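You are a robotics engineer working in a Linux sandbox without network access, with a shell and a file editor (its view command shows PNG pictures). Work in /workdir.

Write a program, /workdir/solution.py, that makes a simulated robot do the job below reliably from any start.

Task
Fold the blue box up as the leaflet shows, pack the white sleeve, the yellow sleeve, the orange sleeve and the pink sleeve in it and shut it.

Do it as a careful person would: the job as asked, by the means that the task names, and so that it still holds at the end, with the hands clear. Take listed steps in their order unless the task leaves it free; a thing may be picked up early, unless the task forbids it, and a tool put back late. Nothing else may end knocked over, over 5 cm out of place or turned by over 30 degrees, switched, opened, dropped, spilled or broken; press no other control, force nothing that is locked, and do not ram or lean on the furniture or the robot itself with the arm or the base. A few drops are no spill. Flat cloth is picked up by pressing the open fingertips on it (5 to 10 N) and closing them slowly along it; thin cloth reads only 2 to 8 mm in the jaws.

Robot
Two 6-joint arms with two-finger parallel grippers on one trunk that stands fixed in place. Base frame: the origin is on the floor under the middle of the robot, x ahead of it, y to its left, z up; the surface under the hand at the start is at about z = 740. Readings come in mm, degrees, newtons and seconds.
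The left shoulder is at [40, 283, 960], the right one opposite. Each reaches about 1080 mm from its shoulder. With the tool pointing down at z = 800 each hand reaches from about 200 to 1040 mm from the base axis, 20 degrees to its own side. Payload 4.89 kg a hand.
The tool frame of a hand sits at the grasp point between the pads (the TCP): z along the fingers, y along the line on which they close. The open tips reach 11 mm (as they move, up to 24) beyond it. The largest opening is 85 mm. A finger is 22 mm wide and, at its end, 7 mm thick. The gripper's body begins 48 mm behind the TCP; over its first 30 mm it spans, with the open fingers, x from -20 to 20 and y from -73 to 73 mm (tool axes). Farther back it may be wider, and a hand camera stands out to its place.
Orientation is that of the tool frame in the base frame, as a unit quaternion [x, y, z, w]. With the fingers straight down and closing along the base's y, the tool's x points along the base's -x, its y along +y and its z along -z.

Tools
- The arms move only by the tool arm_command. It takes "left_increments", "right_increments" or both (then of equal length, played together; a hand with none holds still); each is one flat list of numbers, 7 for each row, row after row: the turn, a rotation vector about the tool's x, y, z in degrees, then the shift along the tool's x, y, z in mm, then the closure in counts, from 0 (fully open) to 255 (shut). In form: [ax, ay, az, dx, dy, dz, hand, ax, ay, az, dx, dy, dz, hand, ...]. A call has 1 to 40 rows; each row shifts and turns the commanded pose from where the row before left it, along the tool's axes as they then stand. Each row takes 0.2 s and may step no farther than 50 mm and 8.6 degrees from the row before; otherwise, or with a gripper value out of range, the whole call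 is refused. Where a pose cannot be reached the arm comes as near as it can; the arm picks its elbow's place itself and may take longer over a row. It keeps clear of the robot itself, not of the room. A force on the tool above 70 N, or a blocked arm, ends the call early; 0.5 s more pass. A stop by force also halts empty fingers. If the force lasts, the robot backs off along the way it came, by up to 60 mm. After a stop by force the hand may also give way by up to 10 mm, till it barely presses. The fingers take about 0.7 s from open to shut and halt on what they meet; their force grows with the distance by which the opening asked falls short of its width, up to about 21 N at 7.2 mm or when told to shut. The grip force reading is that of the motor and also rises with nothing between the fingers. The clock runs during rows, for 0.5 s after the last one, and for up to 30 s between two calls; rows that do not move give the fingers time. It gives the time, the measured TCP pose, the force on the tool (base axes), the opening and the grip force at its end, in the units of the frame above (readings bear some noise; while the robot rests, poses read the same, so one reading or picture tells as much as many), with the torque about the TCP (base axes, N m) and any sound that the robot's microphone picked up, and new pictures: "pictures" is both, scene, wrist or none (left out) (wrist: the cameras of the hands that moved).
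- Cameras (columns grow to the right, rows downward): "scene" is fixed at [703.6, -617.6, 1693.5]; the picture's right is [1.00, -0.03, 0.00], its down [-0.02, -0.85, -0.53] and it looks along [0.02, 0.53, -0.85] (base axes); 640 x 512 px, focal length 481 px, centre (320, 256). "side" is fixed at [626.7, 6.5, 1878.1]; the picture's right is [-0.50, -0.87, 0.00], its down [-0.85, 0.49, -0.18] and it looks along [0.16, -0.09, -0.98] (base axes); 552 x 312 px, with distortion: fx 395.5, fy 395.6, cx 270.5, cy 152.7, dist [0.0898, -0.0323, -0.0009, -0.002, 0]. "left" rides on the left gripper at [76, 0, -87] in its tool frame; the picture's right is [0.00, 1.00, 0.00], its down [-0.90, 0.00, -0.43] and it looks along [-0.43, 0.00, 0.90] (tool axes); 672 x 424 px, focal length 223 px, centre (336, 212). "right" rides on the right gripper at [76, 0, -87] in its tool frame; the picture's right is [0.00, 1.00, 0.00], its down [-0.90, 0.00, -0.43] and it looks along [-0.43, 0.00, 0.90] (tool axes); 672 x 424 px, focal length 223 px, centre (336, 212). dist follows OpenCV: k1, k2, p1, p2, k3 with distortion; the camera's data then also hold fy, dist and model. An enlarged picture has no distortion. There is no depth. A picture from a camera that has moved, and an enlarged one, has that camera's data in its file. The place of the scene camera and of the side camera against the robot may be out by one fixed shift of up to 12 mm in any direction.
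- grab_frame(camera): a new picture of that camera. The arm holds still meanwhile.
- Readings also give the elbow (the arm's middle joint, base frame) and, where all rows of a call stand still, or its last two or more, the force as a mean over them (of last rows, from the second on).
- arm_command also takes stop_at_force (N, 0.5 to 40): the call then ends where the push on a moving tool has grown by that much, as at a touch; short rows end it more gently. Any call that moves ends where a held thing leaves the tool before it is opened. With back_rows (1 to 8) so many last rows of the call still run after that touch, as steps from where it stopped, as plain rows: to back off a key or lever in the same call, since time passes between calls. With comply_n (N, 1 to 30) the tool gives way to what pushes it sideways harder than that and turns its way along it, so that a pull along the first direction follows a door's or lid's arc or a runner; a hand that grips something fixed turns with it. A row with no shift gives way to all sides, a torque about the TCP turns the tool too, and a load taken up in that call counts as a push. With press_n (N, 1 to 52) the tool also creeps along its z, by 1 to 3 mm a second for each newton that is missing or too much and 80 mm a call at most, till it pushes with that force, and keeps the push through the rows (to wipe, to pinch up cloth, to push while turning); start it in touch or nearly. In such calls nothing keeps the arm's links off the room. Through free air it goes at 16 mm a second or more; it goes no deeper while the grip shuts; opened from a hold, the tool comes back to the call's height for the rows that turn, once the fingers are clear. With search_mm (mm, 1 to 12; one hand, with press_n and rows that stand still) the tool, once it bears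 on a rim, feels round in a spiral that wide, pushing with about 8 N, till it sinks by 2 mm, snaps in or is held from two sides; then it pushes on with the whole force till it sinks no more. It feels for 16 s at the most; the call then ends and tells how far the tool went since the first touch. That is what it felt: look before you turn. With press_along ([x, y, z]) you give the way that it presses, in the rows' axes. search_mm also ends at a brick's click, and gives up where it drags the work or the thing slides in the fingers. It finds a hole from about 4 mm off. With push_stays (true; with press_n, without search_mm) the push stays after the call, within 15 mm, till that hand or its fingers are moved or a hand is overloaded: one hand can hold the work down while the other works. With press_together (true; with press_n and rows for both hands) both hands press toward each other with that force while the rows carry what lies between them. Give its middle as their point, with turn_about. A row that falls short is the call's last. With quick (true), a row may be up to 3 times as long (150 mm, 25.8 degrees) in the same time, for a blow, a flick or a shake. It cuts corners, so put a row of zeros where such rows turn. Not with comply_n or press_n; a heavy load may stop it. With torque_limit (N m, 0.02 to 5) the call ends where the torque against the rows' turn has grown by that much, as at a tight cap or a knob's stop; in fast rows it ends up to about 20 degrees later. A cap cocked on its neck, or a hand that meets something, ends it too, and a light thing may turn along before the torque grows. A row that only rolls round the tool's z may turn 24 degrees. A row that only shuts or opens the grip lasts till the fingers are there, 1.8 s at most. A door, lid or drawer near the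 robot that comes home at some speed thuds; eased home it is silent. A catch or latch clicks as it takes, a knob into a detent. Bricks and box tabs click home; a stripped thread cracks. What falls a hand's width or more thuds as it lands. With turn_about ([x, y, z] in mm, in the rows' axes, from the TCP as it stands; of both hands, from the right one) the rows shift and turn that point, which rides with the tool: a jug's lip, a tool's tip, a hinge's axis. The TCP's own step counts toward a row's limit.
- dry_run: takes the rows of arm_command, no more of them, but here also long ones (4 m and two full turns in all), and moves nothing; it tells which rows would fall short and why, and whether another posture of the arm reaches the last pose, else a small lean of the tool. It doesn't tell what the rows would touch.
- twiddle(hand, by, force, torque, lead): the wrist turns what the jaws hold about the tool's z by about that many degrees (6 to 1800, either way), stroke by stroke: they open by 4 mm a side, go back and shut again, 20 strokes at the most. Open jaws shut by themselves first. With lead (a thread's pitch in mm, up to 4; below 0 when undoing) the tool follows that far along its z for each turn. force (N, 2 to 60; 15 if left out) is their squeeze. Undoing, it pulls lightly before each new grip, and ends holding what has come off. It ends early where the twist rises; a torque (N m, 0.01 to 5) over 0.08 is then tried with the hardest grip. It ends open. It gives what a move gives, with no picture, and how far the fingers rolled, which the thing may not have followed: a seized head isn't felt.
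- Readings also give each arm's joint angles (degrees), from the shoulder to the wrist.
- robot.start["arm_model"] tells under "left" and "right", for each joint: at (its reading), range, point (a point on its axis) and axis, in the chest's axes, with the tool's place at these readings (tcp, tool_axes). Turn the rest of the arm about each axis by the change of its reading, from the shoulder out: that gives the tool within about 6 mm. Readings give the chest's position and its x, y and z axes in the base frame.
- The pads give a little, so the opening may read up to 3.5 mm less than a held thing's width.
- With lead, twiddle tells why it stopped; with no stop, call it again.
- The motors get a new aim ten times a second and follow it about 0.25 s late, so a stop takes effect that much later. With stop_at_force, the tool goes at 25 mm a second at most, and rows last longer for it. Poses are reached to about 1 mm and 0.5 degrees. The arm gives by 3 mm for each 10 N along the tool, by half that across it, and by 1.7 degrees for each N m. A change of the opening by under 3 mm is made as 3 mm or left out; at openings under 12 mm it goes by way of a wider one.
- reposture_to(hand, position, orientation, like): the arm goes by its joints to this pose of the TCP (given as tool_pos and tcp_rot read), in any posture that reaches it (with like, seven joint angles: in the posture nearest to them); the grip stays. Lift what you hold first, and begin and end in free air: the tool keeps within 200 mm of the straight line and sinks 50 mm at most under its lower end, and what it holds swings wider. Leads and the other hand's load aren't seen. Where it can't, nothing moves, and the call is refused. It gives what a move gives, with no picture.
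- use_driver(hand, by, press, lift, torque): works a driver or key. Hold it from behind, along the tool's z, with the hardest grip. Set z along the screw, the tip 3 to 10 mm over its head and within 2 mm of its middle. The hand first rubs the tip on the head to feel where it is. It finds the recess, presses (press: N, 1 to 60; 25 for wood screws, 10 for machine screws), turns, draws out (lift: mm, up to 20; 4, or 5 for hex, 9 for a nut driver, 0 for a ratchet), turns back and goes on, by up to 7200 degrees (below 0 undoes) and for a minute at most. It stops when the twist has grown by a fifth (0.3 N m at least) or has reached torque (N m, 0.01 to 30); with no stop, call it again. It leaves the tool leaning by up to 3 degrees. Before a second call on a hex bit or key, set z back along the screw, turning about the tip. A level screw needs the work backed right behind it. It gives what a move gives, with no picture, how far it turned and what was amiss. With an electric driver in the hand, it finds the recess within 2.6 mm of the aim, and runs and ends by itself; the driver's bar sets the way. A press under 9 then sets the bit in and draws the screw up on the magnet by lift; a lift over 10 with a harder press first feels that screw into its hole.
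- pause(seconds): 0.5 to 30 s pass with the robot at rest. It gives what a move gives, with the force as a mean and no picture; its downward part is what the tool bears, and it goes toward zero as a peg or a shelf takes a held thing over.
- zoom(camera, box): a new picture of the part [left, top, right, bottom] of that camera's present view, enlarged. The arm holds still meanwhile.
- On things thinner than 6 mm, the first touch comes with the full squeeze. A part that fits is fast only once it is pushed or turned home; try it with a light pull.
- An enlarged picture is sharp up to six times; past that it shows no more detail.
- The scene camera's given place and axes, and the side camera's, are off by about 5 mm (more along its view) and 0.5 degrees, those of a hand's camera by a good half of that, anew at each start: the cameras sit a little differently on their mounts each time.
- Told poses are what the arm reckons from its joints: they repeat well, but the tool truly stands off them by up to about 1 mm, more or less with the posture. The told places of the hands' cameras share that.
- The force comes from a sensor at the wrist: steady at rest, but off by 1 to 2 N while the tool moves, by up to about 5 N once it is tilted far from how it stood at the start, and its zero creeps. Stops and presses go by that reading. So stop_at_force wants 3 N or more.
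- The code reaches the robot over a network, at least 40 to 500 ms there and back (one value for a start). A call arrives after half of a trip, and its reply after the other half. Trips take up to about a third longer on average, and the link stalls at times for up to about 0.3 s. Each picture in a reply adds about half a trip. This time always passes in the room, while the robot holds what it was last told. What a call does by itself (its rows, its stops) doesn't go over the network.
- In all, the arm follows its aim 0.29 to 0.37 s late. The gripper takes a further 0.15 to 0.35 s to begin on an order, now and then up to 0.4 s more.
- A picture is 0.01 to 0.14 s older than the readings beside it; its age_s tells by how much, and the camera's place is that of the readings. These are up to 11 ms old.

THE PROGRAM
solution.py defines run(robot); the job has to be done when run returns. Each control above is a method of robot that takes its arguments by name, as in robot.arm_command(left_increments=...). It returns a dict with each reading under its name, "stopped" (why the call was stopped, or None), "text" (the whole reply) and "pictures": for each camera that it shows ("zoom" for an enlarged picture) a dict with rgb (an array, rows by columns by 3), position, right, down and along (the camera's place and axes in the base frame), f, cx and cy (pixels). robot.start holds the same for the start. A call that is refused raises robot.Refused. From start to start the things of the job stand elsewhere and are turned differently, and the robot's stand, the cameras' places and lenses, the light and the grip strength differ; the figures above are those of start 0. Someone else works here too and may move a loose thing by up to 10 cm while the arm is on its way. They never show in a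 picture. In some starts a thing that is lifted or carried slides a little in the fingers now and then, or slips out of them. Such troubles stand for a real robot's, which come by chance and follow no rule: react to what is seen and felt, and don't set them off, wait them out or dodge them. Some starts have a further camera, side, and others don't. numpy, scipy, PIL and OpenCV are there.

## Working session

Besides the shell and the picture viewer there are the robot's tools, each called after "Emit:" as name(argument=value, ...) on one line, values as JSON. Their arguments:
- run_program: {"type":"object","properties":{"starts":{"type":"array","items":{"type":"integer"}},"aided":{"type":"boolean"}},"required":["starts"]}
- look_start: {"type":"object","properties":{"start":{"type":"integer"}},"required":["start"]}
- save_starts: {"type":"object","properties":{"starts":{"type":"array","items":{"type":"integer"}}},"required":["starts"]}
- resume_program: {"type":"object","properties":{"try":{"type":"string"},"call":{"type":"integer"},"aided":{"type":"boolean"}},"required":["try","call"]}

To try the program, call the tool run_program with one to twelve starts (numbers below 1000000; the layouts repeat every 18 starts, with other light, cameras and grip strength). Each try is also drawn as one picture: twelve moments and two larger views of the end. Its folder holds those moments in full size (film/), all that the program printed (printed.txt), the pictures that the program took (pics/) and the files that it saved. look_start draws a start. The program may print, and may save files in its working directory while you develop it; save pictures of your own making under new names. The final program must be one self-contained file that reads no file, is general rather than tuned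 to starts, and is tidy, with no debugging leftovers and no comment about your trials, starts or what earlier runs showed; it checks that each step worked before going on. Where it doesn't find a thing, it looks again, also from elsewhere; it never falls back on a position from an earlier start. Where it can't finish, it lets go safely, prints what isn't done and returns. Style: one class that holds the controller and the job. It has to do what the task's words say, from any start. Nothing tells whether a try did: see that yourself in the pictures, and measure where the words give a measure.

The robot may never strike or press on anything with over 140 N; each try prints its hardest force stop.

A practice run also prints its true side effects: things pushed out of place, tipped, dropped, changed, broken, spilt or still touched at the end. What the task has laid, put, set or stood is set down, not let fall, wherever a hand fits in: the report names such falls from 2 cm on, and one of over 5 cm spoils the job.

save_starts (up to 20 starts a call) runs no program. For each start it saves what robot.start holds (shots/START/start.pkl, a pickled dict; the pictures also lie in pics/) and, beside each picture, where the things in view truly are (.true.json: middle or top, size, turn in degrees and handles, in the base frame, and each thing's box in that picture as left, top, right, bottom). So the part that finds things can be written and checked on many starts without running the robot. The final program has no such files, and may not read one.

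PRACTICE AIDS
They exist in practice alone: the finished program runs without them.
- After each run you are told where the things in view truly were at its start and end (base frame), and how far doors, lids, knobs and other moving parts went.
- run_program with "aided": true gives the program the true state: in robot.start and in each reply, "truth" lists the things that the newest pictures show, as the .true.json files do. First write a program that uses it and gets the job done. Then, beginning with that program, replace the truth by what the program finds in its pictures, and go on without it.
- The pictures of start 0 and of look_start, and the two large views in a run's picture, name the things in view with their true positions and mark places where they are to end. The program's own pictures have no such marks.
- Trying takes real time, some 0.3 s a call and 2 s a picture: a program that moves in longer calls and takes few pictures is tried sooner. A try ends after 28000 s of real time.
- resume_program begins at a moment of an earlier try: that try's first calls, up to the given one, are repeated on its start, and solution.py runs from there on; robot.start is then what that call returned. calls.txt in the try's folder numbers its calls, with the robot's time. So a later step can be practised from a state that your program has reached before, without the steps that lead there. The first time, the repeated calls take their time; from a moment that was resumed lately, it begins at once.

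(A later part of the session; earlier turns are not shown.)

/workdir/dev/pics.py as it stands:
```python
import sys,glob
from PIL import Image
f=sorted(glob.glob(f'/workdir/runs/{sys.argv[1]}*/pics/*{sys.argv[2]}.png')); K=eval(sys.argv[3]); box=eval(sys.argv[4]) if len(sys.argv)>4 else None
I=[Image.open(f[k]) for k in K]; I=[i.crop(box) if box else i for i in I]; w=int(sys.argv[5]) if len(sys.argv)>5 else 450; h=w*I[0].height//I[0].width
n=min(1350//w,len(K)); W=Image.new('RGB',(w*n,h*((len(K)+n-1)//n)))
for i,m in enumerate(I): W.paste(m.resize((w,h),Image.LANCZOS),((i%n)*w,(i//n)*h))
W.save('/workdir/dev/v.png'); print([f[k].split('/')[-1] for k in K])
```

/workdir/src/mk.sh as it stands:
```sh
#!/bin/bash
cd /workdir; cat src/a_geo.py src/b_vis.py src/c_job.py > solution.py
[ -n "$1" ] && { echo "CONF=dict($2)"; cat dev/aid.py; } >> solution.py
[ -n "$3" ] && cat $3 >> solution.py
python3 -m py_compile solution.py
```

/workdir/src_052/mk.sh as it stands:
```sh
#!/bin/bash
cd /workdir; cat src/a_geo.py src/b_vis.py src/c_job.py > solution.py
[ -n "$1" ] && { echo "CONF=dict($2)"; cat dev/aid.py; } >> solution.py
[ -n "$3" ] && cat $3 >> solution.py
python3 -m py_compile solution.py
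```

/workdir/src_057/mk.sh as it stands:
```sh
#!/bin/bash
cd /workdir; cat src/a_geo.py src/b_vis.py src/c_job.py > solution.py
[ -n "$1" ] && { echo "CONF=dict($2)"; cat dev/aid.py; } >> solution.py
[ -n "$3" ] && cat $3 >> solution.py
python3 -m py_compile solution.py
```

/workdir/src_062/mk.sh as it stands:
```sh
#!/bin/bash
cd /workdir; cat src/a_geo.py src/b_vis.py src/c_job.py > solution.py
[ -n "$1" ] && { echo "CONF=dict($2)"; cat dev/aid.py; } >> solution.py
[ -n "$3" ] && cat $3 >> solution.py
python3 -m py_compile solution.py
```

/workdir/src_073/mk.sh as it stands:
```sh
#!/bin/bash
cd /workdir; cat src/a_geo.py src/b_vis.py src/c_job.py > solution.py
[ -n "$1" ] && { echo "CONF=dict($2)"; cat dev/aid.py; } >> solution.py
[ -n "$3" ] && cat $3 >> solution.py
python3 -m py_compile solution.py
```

```bash
cd /workdir && src/mk.sh && awk 'length>120{print FILENAME": "FNR": "length}' solution.py; rm -rf src_076; cp -r src src_076; cp solution.py src_076/solution_076.py; ls runs/073_start57/pics/*right.png | xargs -n1 basename | tail -42 | tr '\n' ' '; python dev/pics.py 073_start57 right "list(range(-26,-8))" "(136,0,536,300)" 225
```

```text
111_right.png 132_right.png 152_right.png 166_right.png 169_right.png 178_right.png 222_right.png 233_right.png 241_right.png 252_right.png 296_right.png 314_right.png 323_right.png 339_right.png 371_right.png 389_right.png 395_right.png 398_right.png 403_right.png 406_right.png 409_right.png 416_right.png 430_right.png 434_right.png 439_right.png 448_right.png 451_right.png 456_right.png 464_right.png 468_right.png 473_right.png 476_right.png 481_right.png 484_right.png 487_right.png 494_right.png 500_right.png 511_right.png 515_right.png 527_right.png 539_right.png 558_right.png ['395_right.png', '398_right.png', '403_right.png',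 '406_right.png', '409_right.png', '416_right.png', '430_right.png', '434_right.png', '439_right.png', '448_right.png', '451_right.png', '456_right.png', '464_right.png', '468_right.png', '473_right.png', '476_right.png', '481_right.png', '484_right.png']
```

View /workdir/dev/v.png

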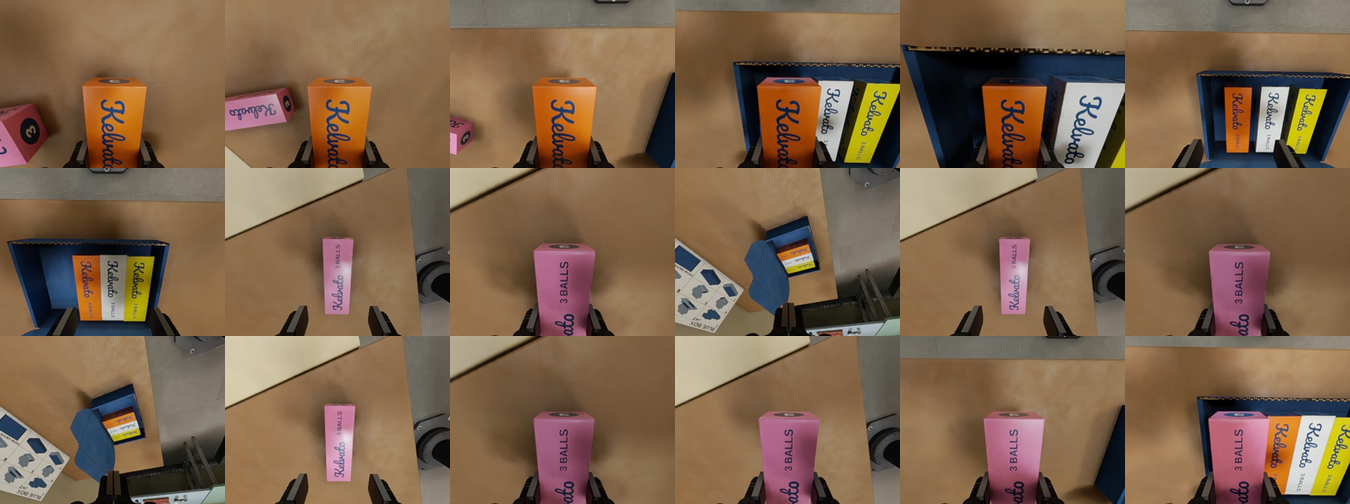

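Emit:
run_program(starts=[69,70,71,72,73,74,75,76,77,78,79,80], aided=false)

```text
start 69: the program ran to its end; ended at 879 s after 448 calls; force stops 0; side effects: none; picture: runs/076_start69/film.png
truly, at the start (base frame, mm): blue box middle [678.0, -62.0, 741.0], turned -61.0 degrees; white sleeve middle [703.0, 259.0, 762.0], turned -179.0 degrees; blue box inside top [682.0, -60.0, 742.0], turned -61.0 degrees; yellow sleeve middle [643.0, 444.0, 762.0], turned -112.0 degrees; orange sleeve middle [738.0, -374.0, 762.0], turned 13.0 degrees; pink sleeve middle [741.0, -545.0, 762.0], turned 171.0 degrees; blue box left back ear middle [701.0, 118.0, 741.0], turned to 0.0 degrees (shut 90.0, open 0.0); blue box left lid wing middle [809.0, 158.0, 741.0], turned to 0.0 degrees (shut 90.0, open 0.0); blue box left inner wall middle [576.0, 122.0, 741.0], turned to 0.0 degrees (shut 90.0, open 0.0); blue box right front ear middle [655.0, -243.0, 741.0], turned to -0.0 degrees (shut 90.0, open 0.0); blue box left wall top middle [592.0, 93.0, 741.0], turned to 0.0 degrees (shut 90.0, open 0.0); blue box left outer wall middle [608.0, 64.0, 741.0], turned to 0.0 degrees (shut 90.0, open 0.0); blue box right inner wall middle [781.0, -246.0, 741.0], turned to 0.0 degrees (shut 90.0, open 0.0); blue box right wall top middle [765.0, -218.0, 741.0], turned to 0.0 degrees (shut 90.0, open 0.0); blue box right outer wall middle [748.0, -189.0, 741.0], turned to 0.0 degrees (shut 90.0, open 0.0); blue box back wall middle [774.0, -9.0, 741.0], turned to -0.0 degrees (shut 90.0, open 0.0)
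truly, at the end (base frame, mm): blue box middle [626.0, 0.0, 741.0], turned -90.0 degrees; white sleeve middle [635.0, 38.0, 764.0], turned -180.0 degrees; blue box inside top [630.0, 0.0, 742.0], turned -90.0 degrees; yellow sleeve middle [637.0, 82.0, 764.0], turned -180.0 degrees; orange sleeve middle [635.0, -6.0, 764.0], turned 0.0 degrees; pink sleeve middle [635.0, -68.0, 764.0], turned -180.0 degrees; blue box right wall top middle [626.0, -111.0, 803.0], turned to 87.8 degrees (shut 90.0, open 0.0); blue box left wall top middle [626.0, 111.0, 803.0], turned to 87.8 degrees (shut 90.0, open 0.0); blue box right lid wing middle [623.0, -105.0, 778.0], turned to 89.0 degrees (shut 90.0, open 0.0); blue box left lid wing middle [622.0, 105.0, 778.0], turned to 88.9 degrees (shut 90.0, open 0.0); blue box right front ear middle [583.0, -111.0, 771.0], turned to 89.7 degrees (shut 90.0, open 0.0); blue box left front ear middle [583.0, 111.0, 771.0], turned to 89.7 degrees (shut 90.0, open 0.0); blue box right outer wall middle [626.0, -113.0, 772.0], turned to 89.6 degrees (shut 90.0, open 0.0); blue box left outer wall middle [626.0, 114.0, 772.0], turned to 89.6 degrees (shut 90.0, open 0.0); blue box right inner wall middle [626.0, -108.0, 773.0], turned to 91.5 degrees (shut 90.0, open 0.0); blue box left inner wall middle [626.0, 108.0, 773.0], turned to 91.6 degrees (shut 90.0, open 0.0)
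truly, parts that move: blue box left back ear turns from 90 (shut) to 0 (open) degrees: 0 at the start, -6.5 to 160 on the way, 89.7 at the end; blue box left lid wing turns from 90 (shut) to 0 (open) degrees: 0 at the start, -0.2 to 117.4 on the way, 88.9 at the end; blue box left inner wall turns from 90 (shut) to 0 (open) degrees: 0 at the start, -0.5 to 108.5 on the way, 91.6 at the end; blue box right front ear turns from 90 (shut) to 0 (open) degrees: -0 at the start, -8.7 to 156.8 on the way, 89.7 at the end; blue box left wall top turns from 90 (shut) to 0 (open) degrees: 0 at the start, -0.3 to 100.9 on the way, 87.8 at the end; blue box left outer wall turns from 90 (shut) to 0 (open) degrees: 0 at the start, -0.1 to 90 on the way, 89.6 at the end; blue box right inner wall turns from 90 (shut) to 0 (open) degrees: 0 at the start, 0 to 106.7 on the way, 91.5 at the end; blue box right wall top turns from 90 (shut) to 0 (open) degrees: 0 at the start, -0.3 to 102.9 on the way, 87.8 at the end
The box is folded, packed and shut.

start 70: the program ran to its end; ended at 866 s after 465 calls; force stops 0; side effects: none; picture: runs/076_start70/film.png
truly, at the start (base frame, mm): blue box middle [597.0, 43.0, 741.0], turned -62.0 degrees; white sleeve middle [510.0, 377.0, 762.0], turned 119.0 degrees; blue box inside top [600.0, 45.0, 742.0], turned -62.0 degrees; yellow sleeve middle [789.0, 350.0, 762.0], turned -161.0 degrees; orange sleeve middle [771.0, -259.0, 762.0], turned 179.0 degrees; pink sleeve middle [621.0, -373.0, 762.0], turned -124.0 degrees; blue box left lid wing middle [733.0, 260.0, 741.0], turned to 0.0 degrees (shut 90.0, open 0.0); blue box left back ear middle [624.0, 223.0, 741.0], turned to 0.0 degrees (shut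 90.0, open 0.0); blue box right inner wall middle [695.0, -143.0, 741.0], turned to 0.0 degrees (shut 90.0, open 0.0); blue box right wall top middle [680.0, -114.0, 741.0], turned to 0.0 degrees (shut 90.0, open 0.0); blue box right front ear middle [570.0, -137.0, 741.0], turned to -0.0 degrees (shut 90.0, open 0.0); blue box right outer wall middle [664.0, -85.0, 741.0], turned to 0.0 degrees (shut 90.0, open 0.0); blue box lid middle [790.0, 145.0, 741.0], turned to -0.0 degrees (shut 90.0, open 0.0); blue box left inner wall middle [499.0, 230.0, 741.0], turned to 0.0 degrees (shut 90.0, open 0.0); blue box left wall top middle [514.0, 200.0, 741.0], turned to 0.0 degrees (shut 90.0, open 0.0); blue box tuck flap middle [883.0, 194.0, 741.0], turned to -0.0 degrees (shut 90.0, open 0.0)
truly, at the end (base frame, mm): blue box middle [627.0, -1.0, 741.0], turned -90.0 degrees; white sleeve middle [636.0, 35.0, 764.0], turned -180.0 degrees; blue box inside top [631.0, -1.0, 742.0], turned -90.0 degrees; yellow sleeve middle [636.0, 79.0, 764.0], turned -180.0 degrees; orange sleeve middle [635.0, -9.0, 764.0], turned -180.0 degrees; pink sleeve middle [636.0, -68.0, 764.0], turned -179.0 degrees; blue box right wall top middle [628.0, -112.0, 803.0], turned to 90.8 degrees (shut 90.0, open 0.0); blue box left wall top middle [627.0, 111.0, 803.0], turned to 88.1 degrees (shut 90.0, open 0.0); blue box right lid wing middle [624.0, -106.0, 780.0], turned to 89.0 degrees (shut 90.0, open 0.0); blue box left lid wing middle [622.0, 105.0, 780.0], turned to 89.0 degrees (shut 90.0, open 0.0); blue box right front ear middle [585.0, -112.0, 771.0], turned to 89.7 degrees (shut 90.0, open 0.0); blue box left front ear middle [584.0, 110.0, 771.0], turned to 89.7 degrees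 (shut 90.0, open 0.0); blue box right outer wall middle [628.0, -114.0, 772.0], turned to 89.6 degrees (shut 90.0, open 0.0); blue box left outer wall middle [627.0, 113.0, 772.0], turned to 89.6 degrees (shut 90.0, open 0.0); blue box right inner wall middle [628.0, -109.0, 772.0], turned to 88.5 degrees (shut 90.0, open 0.0); blue box left inner wall middle [627.0, 108.0, 773.0], turned to 91.3 degrees (shut 90.0, open 0.0)
truly, parts that move: blue box left lid wing turns from 90 (shut) to 0 (open) degrees: 0 at the start, -0.4 to 116.8 on the way, 89 at the end; blue box left back ear turns from 90 (shut) to 0 (open) degrees: 0 at the start, -6.5 to 159.7 on the way, 89.7 at the end; blue box right inner wall turns from 90 (shut) to 0 (open) degrees: 0 at the start, -0.6 to 106.2 on the way, 88.5 at the end; blue box right wall top turns from 90 (shut) to 0 (open) degrees: 0 at the start, -0.3 to 103 on the way, 90.8 at the end; blue box right front ear turns from 90 (shut) to 0 (open) degrees: -0 at the start, -12.1 to 156.2 on the way, 89.7 at the end; blue box right outer wall turns from 90 (shut) to 0 (open) degrees: 0 at the start, -0.1 to 90.4 on the way, 89.6 at the end; blue box lid turns from 90 (shut) to 0 (open) degrees: -0 at the start, -27.2 to 88.2 on the way, 88.2 at the end; blue box left inner wall turns from 90 (shut) to 0 (open) degrees: 0 at the start, -0.3 to 107.8 on the way, 91.3 at the end
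The box is folded, packed and shut.

start 71: the program ran to its end; ended at 1018 s after 452 calls; force stops 0; side effects: none; picture: runs/076_start71/film.png
truly, at the start (base frame, mm): blue box middle [698.0, -57.0, 741.0], turned -80.0 degrees; white sleeve middle [622.0, 271.0, 762.0], turned 19.0 degrees; blue box inside top [702.0, -56.0, 742.0], turned -80.0 degrees; yellow sleeve middle [764.0, 364.0, 762.0], turned 99.0 degrees; orange sleeve middle [682.0, -330.0, 762.0], turned 178.0 degrees; pink sleeve middle [665.0, -453.0, 762.0], turned 40.0 degrees; blue box left inner wall middle [661.0, 151.0, 741.0], turned to 0.0 degrees (shut 90.0, open 0.0); blue box left wall top middle [667.0, 118.0, 741.0], turned to 0.0 degrees (shut 90.0, open 0.0); blue box left outer wall middle [672.0, 85.0, 741.0], turned to 0.0 degrees (shut 90.0, open 0.0); blue box left back ear middle [778.0, 106.0, 741.0], turned to 0.0 degrees (shut 90.0, open 0.0); blue box left front ear middle [566.0, 68.0, 741.0], turned to -0.0 degrees (shut 90.0, open 0.0); blue box right inner wall middle [735.0, -264.0, 741.0], turned to 0.0 degrees (shut 90.0, open 0.0); blue box left lid wing middle [894.0, 109.0, 741.0], turned to 0.0 degrees (shut 90.0, open 0.0); blue box right wall top middle [729.0, -232.0, 741.0], turned to 0.0 degrees (shut 90.0, open 0.0); blue box right front ear middle [617.0, -220.0, 741.0], turned to -0.0 degrees (shut 90.0, open 0.0); blue box right outer wall middle [723.0, -199.0, 741.0], turned to 0.0 degrees (shut 90.0, open 0.0)
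truly, at the end (base frame, mm): blue box middle [627.0, 0.0, 741.0], turned -90.0 degrees; white sleeve middle [634.0, 35.0, 764.0], turned 1.0 degrees; blue box inside top [631.0, 0.0, 742.0], turned -90.0 degrees; orange sleeve middle [636.0, -9.0, 764.0], turned -179.0 degrees; pink sleeve middle [636.0, -69.0, 764.0], turned 1.0 degrees; blue box right wall top middle [628.0, -111.0, 803.0], turned to 89.2 degrees (shut 90.0, open 0.0); blue box left wall top middle [626.0, 111.0, 803.0], turned to 90.7 degrees (shut 90.0, open 0.0); blue box right lid wing middle [624.0, -106.0, 778.0], turned to 89.0 degrees (shut 90.0, open 0.0); blue box left lid wing middle [623.0, 105.0, 778.0], turned to 89.0 degrees (shut 90.0, open 0.0); blue box right front ear middle [584.0, -111.0, 771.0], turned to 89.7 degrees (shut 90.0, open 0.0); blue box left front ear middle [583.0, 111.0, 771.0], turned to 89.7 degrees (shut 90.0, open 0.0); blue box right outer wall middle [628.0, -114.0, 772.0], turned to 89.6 degrees (shut 90.0, open 0.0); blue box left outer wall middle [626.0, 113.0, 772.0], turned to 89.6 degrees (shut 90.0, open 0.0); blue box right inner wall middle [628.0, -108.0, 773.0], turned to 90.2 degrees (shut 90.0, open 0.0); blue box left inner wall middle [626.0, 108.0, 772.0], turned to 88.6 degrees (shut 90.0, open 0.0); blue box right back ear middle [670.0, -111.0, 770.0], turned to 89.7 degrees (shut 90.0, open 0.0)
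truly, parts that move: blue box left inner wall turns from 90 (shut) to 0 (open) degrees: 0 at the start, -0.4 to 100.4 on the way, 88.6 at the end; blue box left wall top turns from 90 (shut) to 0 (open) degrees: 0 at the start, -0.2 to 102.2 on the way, 90.7 at the end; blue box left outer wall turns from 90 (shut) to 0 (open) degrees: 0 at the start, 0 to 90.3 on the way, 89.6 at the end; blue box left back ear turns from 90 (shut) to 0 (open) degrees: 0 at the start, -6.6 to 160.8 on the way, 89.7 at the end; blue box left front ear turns from 90 (shut) to 0 (open) degrees: -0 at the start, -9.5 to 158.9 on the way, 89.7 at the end; blue box right inner wall turns from 90 (shut) to 0 (open) degrees: 0 at the start, -0.7 to 106 on the way, 90.2 at the end; blue box left lid wing turns from 90 (shut) to 0 (open) degrees: 0 at the start, -0.4 to 116.7 on the way, 89 at the end; blue box right wall top turns from 90 (shut) to 0 (open) degrees: 0 at the start, -0.1 to 102.9 on the way, 89.2 at the end
The box is folded, packed and shut.

start 72: the program ran to its end; ended at 946 s after 476 calls; force stops 0; side effects: none; picture: runs/076_start72/film.png
truly, at the start (base frame, mm): blue box middle [735.0, -145.0, 741.0], turned -31.0 degrees; white sleeve middle [829.0, 371.0, 762.0], turned -168.0 degrees; blue box inside top [737.0, -141.0, 742.0], turned -31.0 degrees; yellow sleeve middle [728.0, 273.0, 762.0], turned 167.0 degrees; orange sleeve middle [809.0, -376.0, 762.0], turned 7.0 degrees; pink sleeve middle [671.0, -410.0, 762.0], turned 61.0 degrees; blue box front wall middle [678.0, -238.0, 741.0], turned to 0.0 degrees (shut 90.0, open 0.0); blue box left front ear middle [553.0, -161.0, 741.0], turned to -0.0 degrees (shut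 90.0, open 0.0); blue box left lid wing middle [740.0, 112.0, 741.0], turned to 0.0 degrees (shut 90.0, open 0.0); blue box right front ear middle [804.0, -313.0, 741.0], turned to -0.0 degrees (shut 90.0, open 0.0); blue box left back ear middle [665.0, 24.0, 741.0], turned to 0.0 degrees (shut 90.0, open 0.0); blue box left inner wall middle [554.0, -35.0, 741.0], turned to 0.0 degrees (shut 90.0, open 0.0); blue box left outer wall middle [611.0, -70.0, 741.0], turned to 0.0 degrees (shut 90.0, open 0.0); blue box left wall top middle [583.0, -53.0, 741.0], turned to 0.0 degrees (shut 90.0, open 0.0); blue box right outer wall middle [858.0, -220.0, 741.0], turned to 0.0 degrees (shut 90.0, open 0.0); blue box right wall top middle [886.0, -237.0, 741.0], turned to 0.0 degrees (shut 90.0, open 0.0)
truly, at the end (base frame, mm): blue box middle [626.0, 1.0, 741.0], turned -90.0 degrees; white sleeve middle [635.0, 38.0, 764.0], turned 180.0 degrees; blue box inside top [630.0, 1.0, 742.0], turned -90.0 degrees; yellow sleeve middle [637.0, 82.0, 764.0], turned 180.0 degrees; orange sleeve middle [637.0, -6.0, 764.0], turned 0.0 degrees; pink sleeve middle [636.0, -67.0, 764.0], turned 0.0 degrees; blue box right wall top middle [626.0, -110.0, 803.0], turned to 88.1 degrees (shut 90.0, open 0.0); blue box left wall top middle [627.0, 112.0, 803.0], turned to 88.5 degrees (shut 90.0, open 0.0); blue box right lid wing middle [621.0, -104.0, 779.0], turned to 89.0 degrees (shut 90.0, open 0.0); blue box left lid wing middle [623.0, 107.0, 779.0], turned to 89.0 degrees (shut 90.0, open 0.0); blue box right front ear middle [582.0, -110.0, 771.0], turned to 89.7 degrees (shut 90.0, open 0.0); blue box left front ear middle [584.0, 113.0, 771.0], turned to 89.7 degrees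 (shut 90.0, open 0.0); blue box right outer wall middle [626.0, -112.0, 772.0], turned to 89.6 degrees (shut 90.0, open 0.0); blue box left outer wall middle [627.0, 115.0, 772.0], turned to 89.6 degrees (shut 90.0, open 0.0); blue box right inner wall middle [626.0, -107.0, 773.0], turned to 91.3 degrees (shut 90.0, open 0.0); blue box left inner wall middle [627.0, 110.0, 773.0], turned to 90.8 degrees (shut 90.0, open 0.0)
truly, parts that move: blue box front wall turns from 90 (shut) to 0 (open) degrees: 0 at the start, 0 to 144.5 on the way, 89.2 at the end; blue box left front ear turns from 90 (shut) to 0 (open) degrees: -0 at the start, -13.3 to 158.8 on the way, 89.7 at the end; blue box left lid wing turns from 90 (shut) to 0 (open) degrees: 0 at the start, 0 to 116.9 on the way, 89 at the end; blue box right front ear turns from 90 (shut) to 0 (open) degrees: -0 at the start, -13.3 to 157 on the way, 89.7 at the end; blue box left back ear turns from 90 (shut) to 0 (open) degrees: 0 at the start, -6.5 to 160.4 on the way, 89.7 at the end; blue box left inner wall turns from 90 (shut) to 0 (open) degrees: 0 at the start, -0.4 to 104.6 on the way, 90.8 at the end; blue box left outer wall turns from 90 (shut) to 0 (open) degrees: 0 at the start, -0.1 to 89.9 on the way, 89.6 at the end; blue box left wall top turns from 90 (shut) to 0 (open) degrees: 0 at the start, -0.3 to 100.7 on the way, 88.5 at the end
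The box is folded, packed and shut.

start 73: the program ran to its end; ended at 958 s after 448 calls; force stops 0; side effects: none; picture: runs/076_start73/film.png
truly, at the start (base frame, mm): blue box middle [683.0, -57.0, 741.0], turned -64.0 degrees; white sleeve middle [658.0, 251.0, 762.0], turned -9.0 degrees; blue box inside top [687.0, -55.0, 742.0], turned -64.0 degrees; yellow sleeve middle [753.0, 438.0, 762.0], turned 105.0 degrees; orange sleeve middle [713.0, -406.0, 762.0], turned 3.0 degrees; pink sleeve middle [686.0, -511.0, 762.0], turned 46.0 degrees; blue box left inner wall middle [591.0, 133.0, 741.0], turned to 0.0 degrees (shut 90.0, open 0.0); blue box left back ear middle [717.0, 123.0, 741.0], turned to 0.0 degrees (shut 90.0, open 0.0); blue box left wall top middle [606.0, 103.0, 741.0], turned to 0.0 degrees (shut 90.0, open 0.0); blue box right front ear middle [650.0, -236.0, 741.0], turned to -0.0 degrees (shut 90.0, open 0.0); blue box left lid wing middle [827.0, 156.0, 741.0], turned to 0.0 degrees (shut 90.0, open 0.0); blue box left outer wall middle [620.0, 73.0, 741.0], turned to 0.0 degrees (shut 90.0, open 0.0); blue box right inner wall middle [775.0, -246.0, 741.0], turned to 0.0 degrees (shut 90.0, open 0.0); blue box right wall top middle [761.0, -216.0, 741.0], turned to 0.0 degrees (shut 90.0, open 0.0); blue box left front ear middle [522.0, 28.0, 741.0], turned to -0.0 degrees (shut 90.0, open 0.0); blue box right outer wall middle [747.0, -186.0, 741.0], turned to 0.0 degrees (shut 90.0, open 0.0)
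truly, at the end (base frame, mm): blue box middle [627.0, -2.0, 741.0], turned -89.0 degrees; white sleeve middle [633.0, 36.0, 764.0], turned 2.0 degrees; blue box inside top [631.0, -2.0, 742.0], turned -89.0 degrees; yellow sleeve middle [631.0, 80.0, 764.0], turned -178.0 degrees; orange sleeve middle [637.0, -8.0, 764.0], turned 2.0 degrees; pink sleeve middle [637.0, -71.0, 764.0], turned 2.0 degrees; blue box right wall top middle [629.0, -113.0, 803.0], turned to 88.9 degrees (shut 90.0, open 0.0); blue box left wall top middle [624.0, 110.0, 803.0], turned to 88.4 degrees (shut 90.0, open 0.0); blue box right lid wing middle [624.0, -107.0, 779.0], turned to 89.0 degrees (shut 90.0, open 0.0); blue box left lid wing middle [620.0, 104.0, 779.0], turned to 89.0 degrees (shut 90.0, open 0.0); blue box right front ear middle [586.0, -114.0, 771.0], turned to 89.7 degrees (shut 90.0, open 0.0); blue box right outer wall middle [629.0, -115.0, 772.0], turned to 89.6 degrees (shut 90.0, open 0.0); blue box left front ear middle [581.0, 109.0, 771.0], turned to 89.7 degrees (shut 90.0, open 0.0); blue box right inner wall middle [629.0, -110.0, 773.0], turned to 90.4 degrees (shut 90.0, open 0.0); blue box left outer wall middle [624.0, 112.0, 772.0], turned to 89.6 degrees (shut 90.0, open 0.0); blue box left inner wall middle [625.0, 107.0, 773.0], turned to 91.0 degrees (shut 90.0, open 0.0)
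truly, parts that move: blue box left inner wall turns from 90 (shut) to 0 (open) degrees: 0 at the start, -0.7 to 106.2 on the way, 91 at the end; blue box left back ear turns from 90 (shut) to 0 (open) degrees: 0 at the start, -6.6 to 159.9 on the way, 89.7 at the end; blue box left wall top turns from 90 (shut) to 0 (open) degrees: 0 at the start, -0.2 to 101.6 on the way, 88.4 at the end; blue box right front ear turns from 90 (shut) to 0 (open) degrees: -0 at the start, -10.7 to 156.3 on the way, 89.7 at the end; blue box left lid wing turns from 90 (shut) to 0 (open) degrees: 0 at the start, -0.1 to 116.9 on the way, 89 at the end; blue box left outer wall turns from 90 (shut) to 0 (open) degrees: 0 at the start, 0 to 90.2 on the way, 89.6 at the end; blue box right inner wall turns from 90 (shut) to 0 (open) degrees: 0 at the start, -0.7 to 94.5 on the way, 90.4 at the end; blue box right wall top turns from 90 (shut) to 0 (open) degrees: 0 at the start, -0.4 to 103.1 on the way, 88.9 at the end
The box is folded, packed and shut.

start 74: the program ran to its end; ended at 916 s after 440 calls; force stops 0; side effects: none; picture: runs/076_start74/film.png
truly, at the start (base frame, mm): blue box middle [623.0, 31.0, 741.0], turned -74.0 degrees; white sleeve middle [796.0, 416.0, 762.0], turned -29.0 degrees; blue box inside top [627.0, 32.0, 742.0], turned -74.0 degrees; yellow sleeve middle [652.0, 505.0, 762.0], turned -111.0 degrees; orange sleeve middle [562.0, -362.0, 762.0], turned 134.0 degrees; pink sleeve middle [769.0, -318.0, 762.0], turned 135.0 degrees; blue box right front ear middle [559.0, -140.0, 741.0], turned to -0.0 degrees (shut 90.0, open 0.0); blue box right outer wall middle [663.0, -108.0, 741.0], turned to 0.0 degrees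 (shut 90.0, open 0.0); blue box right wall top middle [672.0, -140.0, 741.0], turned to 0.0 degrees (shut 90.0, open 0.0); blue box front wall middle [518.0, 1.0, 741.0], turned to 0.0 degrees (shut 90.0, open 0.0); blue box right inner wall middle [681.0, -172.0, 741.0], turned to 0.0 degrees (shut 90.0, open 0.0); blue box left inner wall middle [566.0, 233.0, 741.0], turned to 0.0 degrees (shut 90.0, open 0.0); blue box right back ear middle [767.0, -81.0, 741.0], turned to 0.0 degrees (shut 90.0, open 0.0); blue box left wall top middle [575.0, 202.0, 741.0], turned to 0.0 degrees (shut 90.0, open 0.0); blue box left outer wall middle [584.0, 170.0, 741.0], turned to 0.0 degrees (shut 90.0, open 0.0); blue box back wall middle [729.0, 61.0, 741.0], turned to -0.0 degrees (shut 90.0, open 0.0)
truly, at the end (base frame, mm): blue box middle [630.0, -3.0, 741.0], turned -89.0 degrees; white sleeve middle [636.0, 32.0, 764.0], turned 1.0 degrees; blue box inside top [634.0, -3.0, 742.0], turned -89.0 degrees; yellow sleeve middle [639.0, 77.0, 764.0], turned -179.0 degrees; orange sleeve middle [640.0, -12.0, 764.0], turned -179.0 degrees; pink sleeve middle [640.0, -71.0, 764.0], turned -179.0 degrees; blue box left wall top middle [629.0, 109.0, 803.0], turned to 87.6 degrees (shut 90.0, open 0.0); blue box right wall top middle [631.0, -114.0, 803.0], turned to 88.4 degrees (shut 90.0, open 0.0); blue box left lid wing middle [625.0, 103.0, 777.0], turned to 89.1 degrees (shut 90.0, open 0.0); blue box left front ear middle [585.0, 108.0, 771.0], turned to 89.7 degrees (shut 90.0, open 0.0); blue box right lid wing middle [628.0, -108.0, 777.0], turned to 89.1 degrees (shut 90.0, open 0.0); blue box left outer wall middle [629.0, 111.0, 772.0], turned to 89.6 degrees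 (shut 90.0, open 0.0); blue box right outer wall middle [631.0, -116.0, 772.0], turned to 89.6 degrees (shut 90.0, open 0.0); blue box left inner wall middle [629.0, 106.0, 773.0], turned to 91.7 degrees (shut 90.0, open 0.0); blue box right inner wall middle [631.0, -111.0, 773.0], turned to 91.0 degrees (shut 90.0, open 0.0); blue box left back ear middle [671.0, 109.0, 770.0], turned to 89.7 degrees (shut 90.0, open 0.0)
truly, parts that move: blue box right front ear turns from 90 (shut) to 0 (open) degrees: -0 at the start, -10 to 156.5 on the way, 89.7 at the end; blue box right outer wall turns from 90 (shut) to 0 (open) degrees: 0 at the start, 0 to 90.3 on the way, 89.6 at the end; blue box right wall top turns from 90 (shut) to 0 (open) degrees: 0 at the start, -0.5 to 101.6 on the way, 88.4 at the end; blue box front wall turns from 90 (shut) to 0 (open) degrees: 0 at the start, 0 to 142.9 on the way, 89.1 at the end; blue box right inner wall turns from 90 (shut) to 0 (open) degrees: 0 at the start, -0.1 to 105.5 on the way, 91 at the end; blue box left inner wall turns from 90 (shut) to 0 (open) degrees: 0 at the start, -0.2 to 107.2 on the way, 91.7 at the end; blue box right back ear turns from 90 (shut) to 0 (open) degrees: 0 at the start, -6.8 to 157.2 on the way, 89.7 at the end; blue box left wall top turns from 90 (shut) to 0 (open) degrees: 0 at the start, -0.3 to 100.4 on the way, 87.6 at the end
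The box is folded, packed and shut.

start 75: the program ran to its end; ended at 1071 s after 461 calls; force stops 0; side effects: none; picture: runs/076_start75/film.png
truly, at the start (base frame, mm): blue box middle [682.0, -28.0, 741.0], turned -140.0 degrees; white sleeve middle [601.0, 242.0, 762.0], turned 55.0 degrees; blue box inside top [685.0, -31.0, 742.0], turned -140.0 degrees; yellow sleeve middle [661.0, 439.0, 762.0], turned 72.0 degrees; orange sleeve middle [590.0, -322.0, 762.0], turned -10.0 degrees; pink sleeve middle [627.0, -528.0, 762.0], turned -110.0 degrees; blue box right back ear middle [639.0, -205.0, 741.0], turned to 0.0 degrees (shut 90.0, open 0.0); blue box right lid wing middle [726.0, -281.0, 741.0], turned to 0.0 degrees (shut 90.0, open 0.0); blue box right wall top middle [546.0, -142.0, 741.0], turned to 0.0 degrees (shut 90.0, open 0.0); blue box right inner wall middle [521.0, -164.0, 741.0], turned to 0.0 degrees (shut 90.0, open 0.0); blue box right outer wall middle [571.0, -121.0, 741.0], turned to 0.0 degrees (shut 90.0, open 0.0); blue box front wall middle [612.0, 56.0, 741.0], turned to 0.0 degrees (shut 90.0, open 0.0); blue box back wall middle [753.0, -112.0, 741.0], turned to -0.0 degrees (shut 90.0, open 0.0); blue box lid middle [822.0, -195.0, 741.0], turned to 0.0 degrees (shut 90.0, open 0.0); blue box left front ear middle [724.0, 149.0, 741.0], turned to -0.0 degrees (shut 90.0, open 0.0); blue box right front ear middle [500.0, -40.0, 741.0], turned to -0.0 degrees (shut 90.0, open 0.0)
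truly, at the end (base frame, mm): blue box middle [627.0, 2.0, 741.0], turned -89.0 degrees; white sleeve middle [634.0, 38.0, 764.0], turned 1.0 degrees; blue box inside top [631.0, 2.0, 742.0], turned -89.0 degrees; yellow sleeve middle [635.0, 82.0, 764.0], turned 1.0 degrees; orange sleeve middle [638.0, -6.0, 764.0], turned 1.0 degrees; pink sleeve middle [639.0, -66.0, 764.0], turned -178.0 degrees; blue box right wall top middle [629.0, -109.0, 803.0], turned to 89.5 degrees (shut 90.0, open 0.0); blue box left wall top middle [625.0, 114.0, 803.0], turned to 87.5 degrees (shut 90.0, open 0.0); blue box right lid wing middle [625.0, -103.0, 779.0], turned to 89.0 degrees (shut 90.0, open 0.0); blue box left lid wing middle [621.0, 108.0, 779.0], turned to 89.0 degrees (shut 90.0, open 0.0); blue box left front ear middle [582.0, 113.0, 771.0], turned to 89.7 degrees (shut 90.0, open 0.0); blue box right front ear middle [586.0, -110.0, 771.0], turned to 89.7 degrees (shut 90.0, open 0.0); blue box right outer wall middle [629.0, -111.0, 772.0], turned to 89.6 degrees (shut 90.0, open 0.0); blue box left outer wall middle [625.0, 116.0, 772.0], turned to 89.6 degrees (shut 90.0, open 0.0); blue box left inner wall middle [625.0, 111.0, 773.0], turned to 91.8 degrees (shut 90.0, open 0.0); blue box right inner wall middle [629.0, -106.0, 772.0], turned to 89.9 degrees (shut 90.0, open 0.0)
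truly, parts that move: blue box right back ear turns from 90 (shut) to 0 (open) degrees: 0 at the start, -7.2 to 156.6 on the way, 89.7 at the end; blue box right lid wing turns from 90 (shut) to 0 (open) degrees: 0 at the start, 0 to 117.1 on the way, 89 at the end; blue box right wall top turns from 90 (shut) to 0 (open) degrees: 0 at the start, -0.4 to 103.1 on the way, 89.5 at the end; blue box right inner wall turns from 90 (shut) to 0 (open) degrees: 0 at the start, -1.5 to 106.9 on the way, 89.9 at the end; blue box right outer wall turns from 90 (shut) to 0 (open) degrees: 0 at the start, 0 to 90.7 on the way, 89.6 at the end; blue box front wall turns from 90 (shut) to 0 (open) degrees: 0 at the start, 0 to 143.4 on the way, 89.2 at the end; blue box back wall turns from 90 (shut) to 0 (open) degrees: -0 at the start, -0 to 91.3 on the way, 91.2 at the end; blue box lid turns from 90 (shut) to 0 (open) degrees: 0 at the start, -27.4 to 89.3 on the way, 89.3 at the end
The box is folded, packed and shut.

start 76: the program ran to its end; ended at 1027 s after 469 calls; force stops 0; side effects: none; picture: runs/076_start76/film.png
truly, at the start (base frame, mm): blue box middle [666.0, -45.0, 741.0], turned -60.0 degrees; white sleeve middle [790.0, 300.0, 762.0], turned -41.0 degrees; blue box inside top [670.0, -43.0, 742.0], turned -60.0 degrees; yellow sleeve middle [686.0, 461.0, 762.0], turned -94.0 degrees; orange sleeve middle [564.0, -333.0, 762.0], turned -139.0 degrees; pink sleeve middle [725.0, -434.0, 762.0], turned -94.0 degrees; blue box left inner wall middle [560.0, 137.0, 741.0], turned to 0.0 degrees (shut 90.0, open 0.0); blue box left wall top middle [577.0, 108.0, 741.0], turned to 0.0 degrees (shut 90.0, open 0.0); blue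 box left back ear middle [686.0, 136.0, 741.0], turned to 0.0 degrees (shut 90.0, open 0.0); blue box left outer wall middle [594.0, 80.0, 741.0], turned to 0.0 degrees (shut 90.0, open 0.0); blue box right front ear middle [647.0, -226.0, 741.0], turned to -0.0 degrees (shut 90.0, open 0.0); blue box right inner wall middle [772.0, -227.0, 741.0], turned to 0.0 degrees (shut 90.0, open 0.0); blue box right wall top middle [756.0, -199.0, 741.0], turned to 0.0 degrees (shut 90.0, open 0.0); blue box right outer wall middle [739.0, -170.0, 741.0], turned to 0.0 degrees (shut 90.0, open 0.0); blue box left front ear middle [499.0, 27.0, 741.0], turned to -0.0 degrees (shut 90.0, open 0.0); blue box left lid wing middle [793.0, 178.0, 741.0], turned to 0.0 degrees (shut 90.0, open 0.0)
truly, at the end (base frame, mm): blue box middle [628.0, 1.0, 741.0], turned -91.0 degrees; white sleeve middle [635.0, 36.0, 764.0], turned 0.0 degrees; blue box inside top [632.0, 1.0, 742.0], turned -91.0 degrees; yellow sleeve middle [639.0, 80.0, 764.0], turned 0.0 degrees; orange sleeve middle [636.0, -8.0, 764.0], turned 180.0 degrees; pink sleeve middle [637.0, -67.0, 764.0], turned 180.0 degrees; blue box right wall top middle [626.0, -110.0, 803.0], turned to 89.1 degrees (shut 90.0, open 0.0); blue box left wall top middle [630.0, 112.0, 803.0], turned to 87.0 degrees (shut 90.0, open 0.0); blue box right lid wing middle [622.0, -105.0, 779.0], turned to 89.0 degrees (shut 90.0, open 0.0); blue box left lid wing middle [625.0, 106.0, 779.0], turned to 89.0 degrees (shut 90.0, open 0.0); blue box right front ear middle [583.0, -110.0, 771.0], turned to 89.7 degrees (shut 90.0, open 0.0); blue box left front ear middle [586.0, 113.0, 771.0], turned to 89.7 degrees (shut 90.0, open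 0.0); blue box right outer wall middle [626.0, -113.0, 772.0], turned to 89.6 degrees (shut 90.0, open 0.0); blue box left outer wall middle [630.0, 114.0, 772.0], turned to 89.6 degrees (shut 90.0, open 0.0); blue box right inner wall middle [626.0, -108.0, 773.0], turned to 90.2 degrees (shut 90.0, open 0.0); blue box left inner wall middle [630.0, 109.0, 773.0], turned to 92.3 degrees (shut 90.0, open 0.0)
truly, parts that move: blue box left inner wall turns from 90 (shut) to 0 (open) degrees: 0 at the start, -0.6 to 109.2 on the way, 92.3 at the end; blue box left wall top turns from 90 (shut) to 0 (open) degrees: 0 at the start, -0.2 to 101.6 on the way, 87 at the end; blue box left back ear turns from 90 (shut) to 0 (open) degrees: 0 at the start, -6.9 to 160.5 on the way, 89.7 at the end; blue box left outer wall turns from 90 (shut) to 0 (open) degrees: 0 at the start, 0 to 90.2 on the way, 89.6 at the end; blue box right front ear turns from 90 (shut) to 0 (open) degrees: -0 at the start, -10.3 to 156.1 on the way, 89.7 at the end; blue box right inner wall turns from 90 (shut) to 0 (open) degrees: 0 at the start, -0.8 to 106.5 on the way, 90.2 at the end; blue box right wall top turns from 90 (shut) to 0 (open) degrees: 0 at the start, -0.5 to 102.9 on the way, 89.1 at the end; blue box right outer wall turns from 90 (shut) to 0 (open) degrees: 0 at the start, -0.1 to 90.4 on the way, 89.6 at the end
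Could not pack the yellow sleeve: a move was stopped: stopped in row 4 (left hand): the held thing left the tool; the commanded pose is now the measured one.
The box is folded, packed and shut.

start 77: the program ran to its end; ended at 937 s after 486 calls; force stops 1, the hardest at 70 N; side effects: none; picture: runs/076_start77/film.png
truly, at the start (base frame, mm): blue box middle [604.0, 97.0, 741.0], turned -142.0 degrees; white sleeve middle [547.0, 415.0, 762.0], turned -153.0 degrees; blue box inside top [607.0, 94.0, 742.0], turned -142.0 degrees; yellow sleeve middle [657.0, 568.0, 762.0], turned 117.0 degrees; orange sleeve middle [558.0, -235.0, 762.0], turned -13.0 degrees; pink sleeve middle [578.0, -366.0, 762.0], turned 175.0 degrees; blue box left front ear middle [654.0, 272.0, 741.0], turned to -0.0 degrees (shut 90.0, open 0.0); blue box right lid wing middle [639.0, -157.0, 741.0], turned to 0.0 degrees (shut 90.0, open 0.0); blue box left inner wall middle [771.0, 226.0, 741.0], turned to 0.0 degrees (shut 90.0, open 0.0); blue box left wall top middle [745.0, 206.0, 741.0], turned to 0.0 degrees (shut 90.0, open 0.0); blue box left outer wall middle [718.0, 186.0, 741.0], turned to 0.0 degrees (shut 90.0, open 0.0); blue box lid middle [738.0, -75.0, 741.0], turned to 0.0 degrees (shut 90.0, open 0.0); blue box right back ear middle [555.0, -78.0, 741.0], turned to 0.0 degrees (shut 90.0, open 0.0); blue box tuck flap middle [803.0, -158.0, 741.0], turned to -0.0 degrees (shut 90.0, open 0.0); blue box back wall middle [671.0, 10.0, 741.0], turned to -0.0 degrees (shut 90.0, open 0.0); blue box front wall middle [537.0, 183.0, 741.0], turned to 0.0 degrees (shut 90.0, open 0.0)
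truly, at the end (base frame, mm): blue box middle [626.0, 0.0, 741.0], turned -90.0 degrees; white sleeve middle [635.0, 35.0, 764.0], turned 180.0 degrees; blue box inside top [630.0, 0.0, 742.0], turned -90.0 degrees; orange sleeve middle [636.0, -9.0, 764.0], turned 0.0 degrees; pink sleeve middle [633.0, -69.0, 764.0], turned -179.0 degrees; blue box right wall top middle [626.0, -111.0, 803.0], turned to 91.4 degrees (shut 90.0, open 0.0); blue box left wall top middle [625.0, 112.0, 803.0], turned to 89.0 degrees (shut 90.0, open 0.0); blue box right lid wing middle [622.0, -105.0, 777.0], turned to 89.1 degrees (shut 90.0, open 0.0); blue box right front ear middle [583.0, -111.0, 771.0], turned to 89.7 degrees (shut 90.0, open 0.0); blue box left lid wing middle [622.0, 106.0, 777.0], turned to 89.1 degrees (shut 90.0, open 0.0); blue box left front ear middle [582.0, 111.0, 771.0], turned to 89.7 degrees (shut 90.0, open 0.0); blue box right outer wall middle [626.0, -113.0, 772.0], turned to 89.6 degrees (shut 90.0, open 0.0); blue box left outer wall middle [625.0, 114.0, 772.0], turned to 89.6 degrees (shut 90.0, open 0.0); blue box left inner wall middle [625.0, 109.0, 773.0], turned to 90.3 degrees (shut 90.0, open 0.0); blue box right inner wall middle [626.0, -108.0, 772.0], turned to 87.9 degrees (shut 90.0, open 0.0); blue box left back ear middle [668.0, 112.0, 770.0], turned to 89.7 degrees (shut 90.0, open 0.0)
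truly, parts that move: blue box left front ear turns from 90 (shut) to 0 (open) degrees: -0 at the start, -9.5 to 159.4 on the way, 89.7 at the end; blue box right lid wing turns from 90 (shut) to 0 (open) degrees: 0 at the start, -0.1 to 117.6 on the way, 89.1 at the end; blue box left inner wall turns from 90 (shut) to 0 (open) degrees: 0 at the start, -0.4 to 105.9 on the way, 90.3 at the end; blue box left wall top turns from 90 (shut) to 0 (open) degrees: 0 at the start, -0.3 to 100.7 on the way, 89 at the end; blue box left outer wall turns from 90 (shut) to 0 (open) degrees: 0 at the start, 0 to 90.1 on the way, 89.6 at the end; blue box lid turns from 90 (shut) to 0 (open) degrees: 0 at the start, -27.2 to 90.3 on the way, 90.3 at the end; blue box right back ear turns from 90 (shut) to 0 (open) degrees: 0 at the start, -6.7 to 157.2 on the way, 89.7 at the end; blue box tuck flap turns from 90 (shut) to 0 (open) degrees: -0 at the start, -0 to 143.4 on the way, 89.3 at the end
Could not bring the blank to the table's edge: a move was stopped: stopped in row 4 (right hand): the force on the tool passed its limit at 70 N (the readings are from after the stop); the commanded pose is now the measured one.
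The box is folded, packed and shut.

start 78: the program ran to its end; ended at 977 s after 458 calls; force stops 0; side effects: none; picture: runs/076_start78/film.png
truly, at the start (base frame, mm): blue box middle [715.0, 67.0, 741.0], turned -126.0 degrees; white sleeve middle [620.0, 363.0, 762.0], turned -121.0 degrees; blue box inside top [718.0, 64.0, 742.0], turned -126.0 degrees; yellow sleeve middle [776.0, 430.0, 762.0], turned 32.0 degrees; orange sleeve middle [783.0, -313.0, 762.0], turned 108.0 degrees; pink sleeve middle [647.0, -430.0, 762.0], turned -101.0 degrees; blue box right back ear middle [716.0, -115.0, 741.0], turned to 0.0 degrees (shut 90.0, open 0.0); blue box right inner wall middle [591.0, -103.0, 741.0], turned to 0.0 degrees (shut 90.0, open 0.0); blue box right lid wing middle [818.0, -168.0, 741.0], turned to 0.0 degrees (shut 90.0, open 0.0); blue box right wall top middle [610.0, -77.0, 741.0], turned to 0.0 degrees (shut 90.0, open 0.0); blue box left front ear middle [714.0, 249.0, 741.0], turned to -0.0 degrees (shut 90.0, open 0.0); blue box right outer wall middle [630.0, -50.0, 741.0], turned to 0.0 degrees (shut 90.0, open 0.0); blue box front wall middle [627.0, 131.0, 741.0], turned to 0.0 degrees (shut 90.0, open 0.0); blue box back wall middle [804.0, 2.0, 741.0], turned to -0.0 degrees (shut 90.0, open 0.0); blue box lid middle [891.0, -62.0, 741.0], turned to 0.0 degrees (shut 90.0, open 0.0); blue box right front ear middle [541.0, 12.0, 741.0], turned to -0.0 degrees (shut 90.0, open 0.0)
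truly, at the end (base frame, mm): blue box middle [625.0, -5.0, 741.0], turned -89.0 degrees; white sleeve middle [633.0, 31.0, 764.0], turned -178.0 degrees; blue box inside top [629.0, -4.0, 742.0], turned -89.0 degrees; yellow sleeve middle [633.0, 76.0, 764.0], turned 2.0 degrees; orange sleeve middle [633.0, -13.0, 764.0], turned -178.0 degrees; pink sleeve middle [635.0, -74.0, 764.0], turned -179.0 degrees; blue box left wall top middle [623.0, 107.0, 803.0], turned to 87.3 degrees (shut 90.0, open 0.0); blue box right wall top middle [627.0, -116.0, 803.0], turned to 89.3 degrees (shut 90.0, open 0.0); blue box left lid wing middle [619.0, 101.0, 777.0], turned to 89.1 degrees (shut 90.0, open 0.0); blue box right lid wing middle [623.0, -110.0, 777.0], turned to 89.1 degrees (shut 90.0, open 0.0); blue box left front ear middle [580.0, 106.0, 771.0], turned to 89.7 degrees (shut 90.0, open 0.0); blue box right front ear middle [583.0, -116.0, 771.0], turned to 89.7 degrees (shut 90.0, open 0.0); blue box left outer wall middle [623.0, 109.0, 772.0], turned to 89.6 degrees (shut 90.0, open 0.0); blue box right outer wall middle [627.0, -118.0, 772.0], turned to 89.6 degrees (shut 90.0, open 0.0); blue box left inner wall middle [623.0, 104.0, 773.0], turned to 92.1 degrees (shut 90.0, open 0.0); blue box right inner wall middle [627.0, -113.0, 772.0], turned to 90.0 degrees (shut 90.0, open 0.0)
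truly, parts that move: blue box right back ear turns from 90 (shut) to 0 (open) degrees: 0 at the start, -7 to 156.6 on the way, 89.7 at the end; blue box right inner wall turns from 90 (shut) to 0 (open) degrees: 0 at the start, -1 to 106.9 on the way, 90 at the end; blue box right lid wing turns from 90 (shut) to 0 (open) degrees: 0 at the start, -0.2 to 116.7 on the way, 89.1 at the end; blue box right wall top turns from 90 (shut) to 0 (open) degrees: 0 at the start, -0.4 to 100.5 on the way, 89.3 at the end; blue box left front ear turns from 90 (shut) to 0 (open) degrees: -0 at the start, -9.3 to 159.4 on the way, 89.7 at the end; blue box right outer wall turns from 90 (shut) to 0 (open) degrees: 0 at the start, 0 to 90.2 on the way, 89.6 at the end; blue box front wall turns from 90 (shut) to 0 (open) degrees: 0 at the start, 0 to 142.6 on the way, 89.1 at the end; blue box back wall turns from 90 (shut) to 0 (open) degrees: -0 at the start, -0 to 91.3 on the way, 91.2 at the end
The box is folded, packed and shut.

start 79: the program ran to its end; ended at 855 s after 446 calls; force stops 0; side effects: none; picture: runs/076_start79/film.png
truly, at the start (base frame, mm): blue box middle [707.0, 81.0, 741.0], turned -103.0 degrees; white sleeve middle [626.0, 460.0, 762.0], turned 96.0 degrees; blue box inside top [711.0, 80.0, 742.0], turned -103.0 degrees; yellow sleeve middle [771.0, 541.0, 762.0], turned -110.0 degrees; orange sleeve middle [690.0, -264.0, 762.0], turned 149.0 degrees; pink sleeve middle [634.0, -399.0, 762.0], turned -166.0 degrees; blue box left front ear middle [635.0, 249.0, 741.0], turned to -0.0 degrees (shut 90.0, open 0.0); blue box left wall top middle [747.0, 254.0, 741.0], turned to 0.0 degrees (shut 90.0, open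 0.0); blue box left inner wall middle [755.0, 286.0, 741.0], turned to 0.0 degrees (shut 90.0, open 0.0); blue box left outer wall middle [740.0, 222.0, 741.0], turned to 0.0 degrees (shut 90.0, open 0.0); blue box front wall middle [600.0, 106.0, 741.0], turned to 0.0 degrees (shut 90.0, open 0.0); blue box left back ear middle [845.0, 199.0, 741.0], turned to 0.0 degrees (shut 90.0, open 0.0); blue box right inner wall middle [659.0, -124.0, 741.0], turned to 0.0 degrees (shut 90.0, open 0.0); blue box right front ear middle [568.0, -37.0, 741.0], turned to -0.0 degrees (shut 90.0, open 0.0); blue box right wall top middle [666.0, -92.0, 741.0], turned to 0.0 degrees (shut 90.0, open 0.0); blue box back wall middle [814.0, 56.0, 741.0], turned to -0.0 degrees (shut 90.0, open 0.0)
truly, at the end (base frame, mm): blue box middle [624.0, -7.0, 741.0], turned -89.0 degrees; white sleeve middle [633.0, 32.0, 764.0], turned -180.0 degrees; blue box inside top [628.0, -7.0, 742.0], turned -89.0 degrees; yellow sleeve middle [631.0, 76.0, 764.0], turned -180.0 degrees; orange sleeve middle [634.0, -12.0, 764.0], turned -180.0 degrees; pink sleeve middle [634.0, -76.0, 764.0], turned -179.0 degrees; blue box right wall top middle [625.0, -118.0, 803.0], turned to 88.0 degrees (shut 90.0, open 0.0); blue box left wall top middle [623.0, 105.0, 803.0], turned to 88.9 degrees (shut 90.0, open 0.0); blue box right lid wing middle [621.0, -112.0, 779.0], turned to 89.0 degrees (shut 90.0, open 0.0); blue box left lid wing middle [619.0, 99.0, 779.0], turned to 88.6 degrees (shut 90.0, open 0.0); blue box right front ear middle [582.0, -118.0, 771.0], turned to 89.7 degrees (shut 90.0, open 0.0); blue box left front ear middle [580.0, 104.0, 771.0], turned to 89.7 degrees (shut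 90.0, open 0.0); blue box right outer wall middle [626.0, -120.0, 772.0], turned to 89.6 degrees (shut 90.0, open 0.0); blue box right inner wall middle [625.0, -115.0, 773.0], turned to 91.3 degrees (shut 90.0, open 0.0); blue box left outer wall middle [623.0, 107.0, 772.0], turned to 89.6 degrees (shut 90.0, open 0.0); blue box left inner wall middle [623.0, 102.0, 773.0], turned to 90.8 degrees (shut 90.0, open 0.0)
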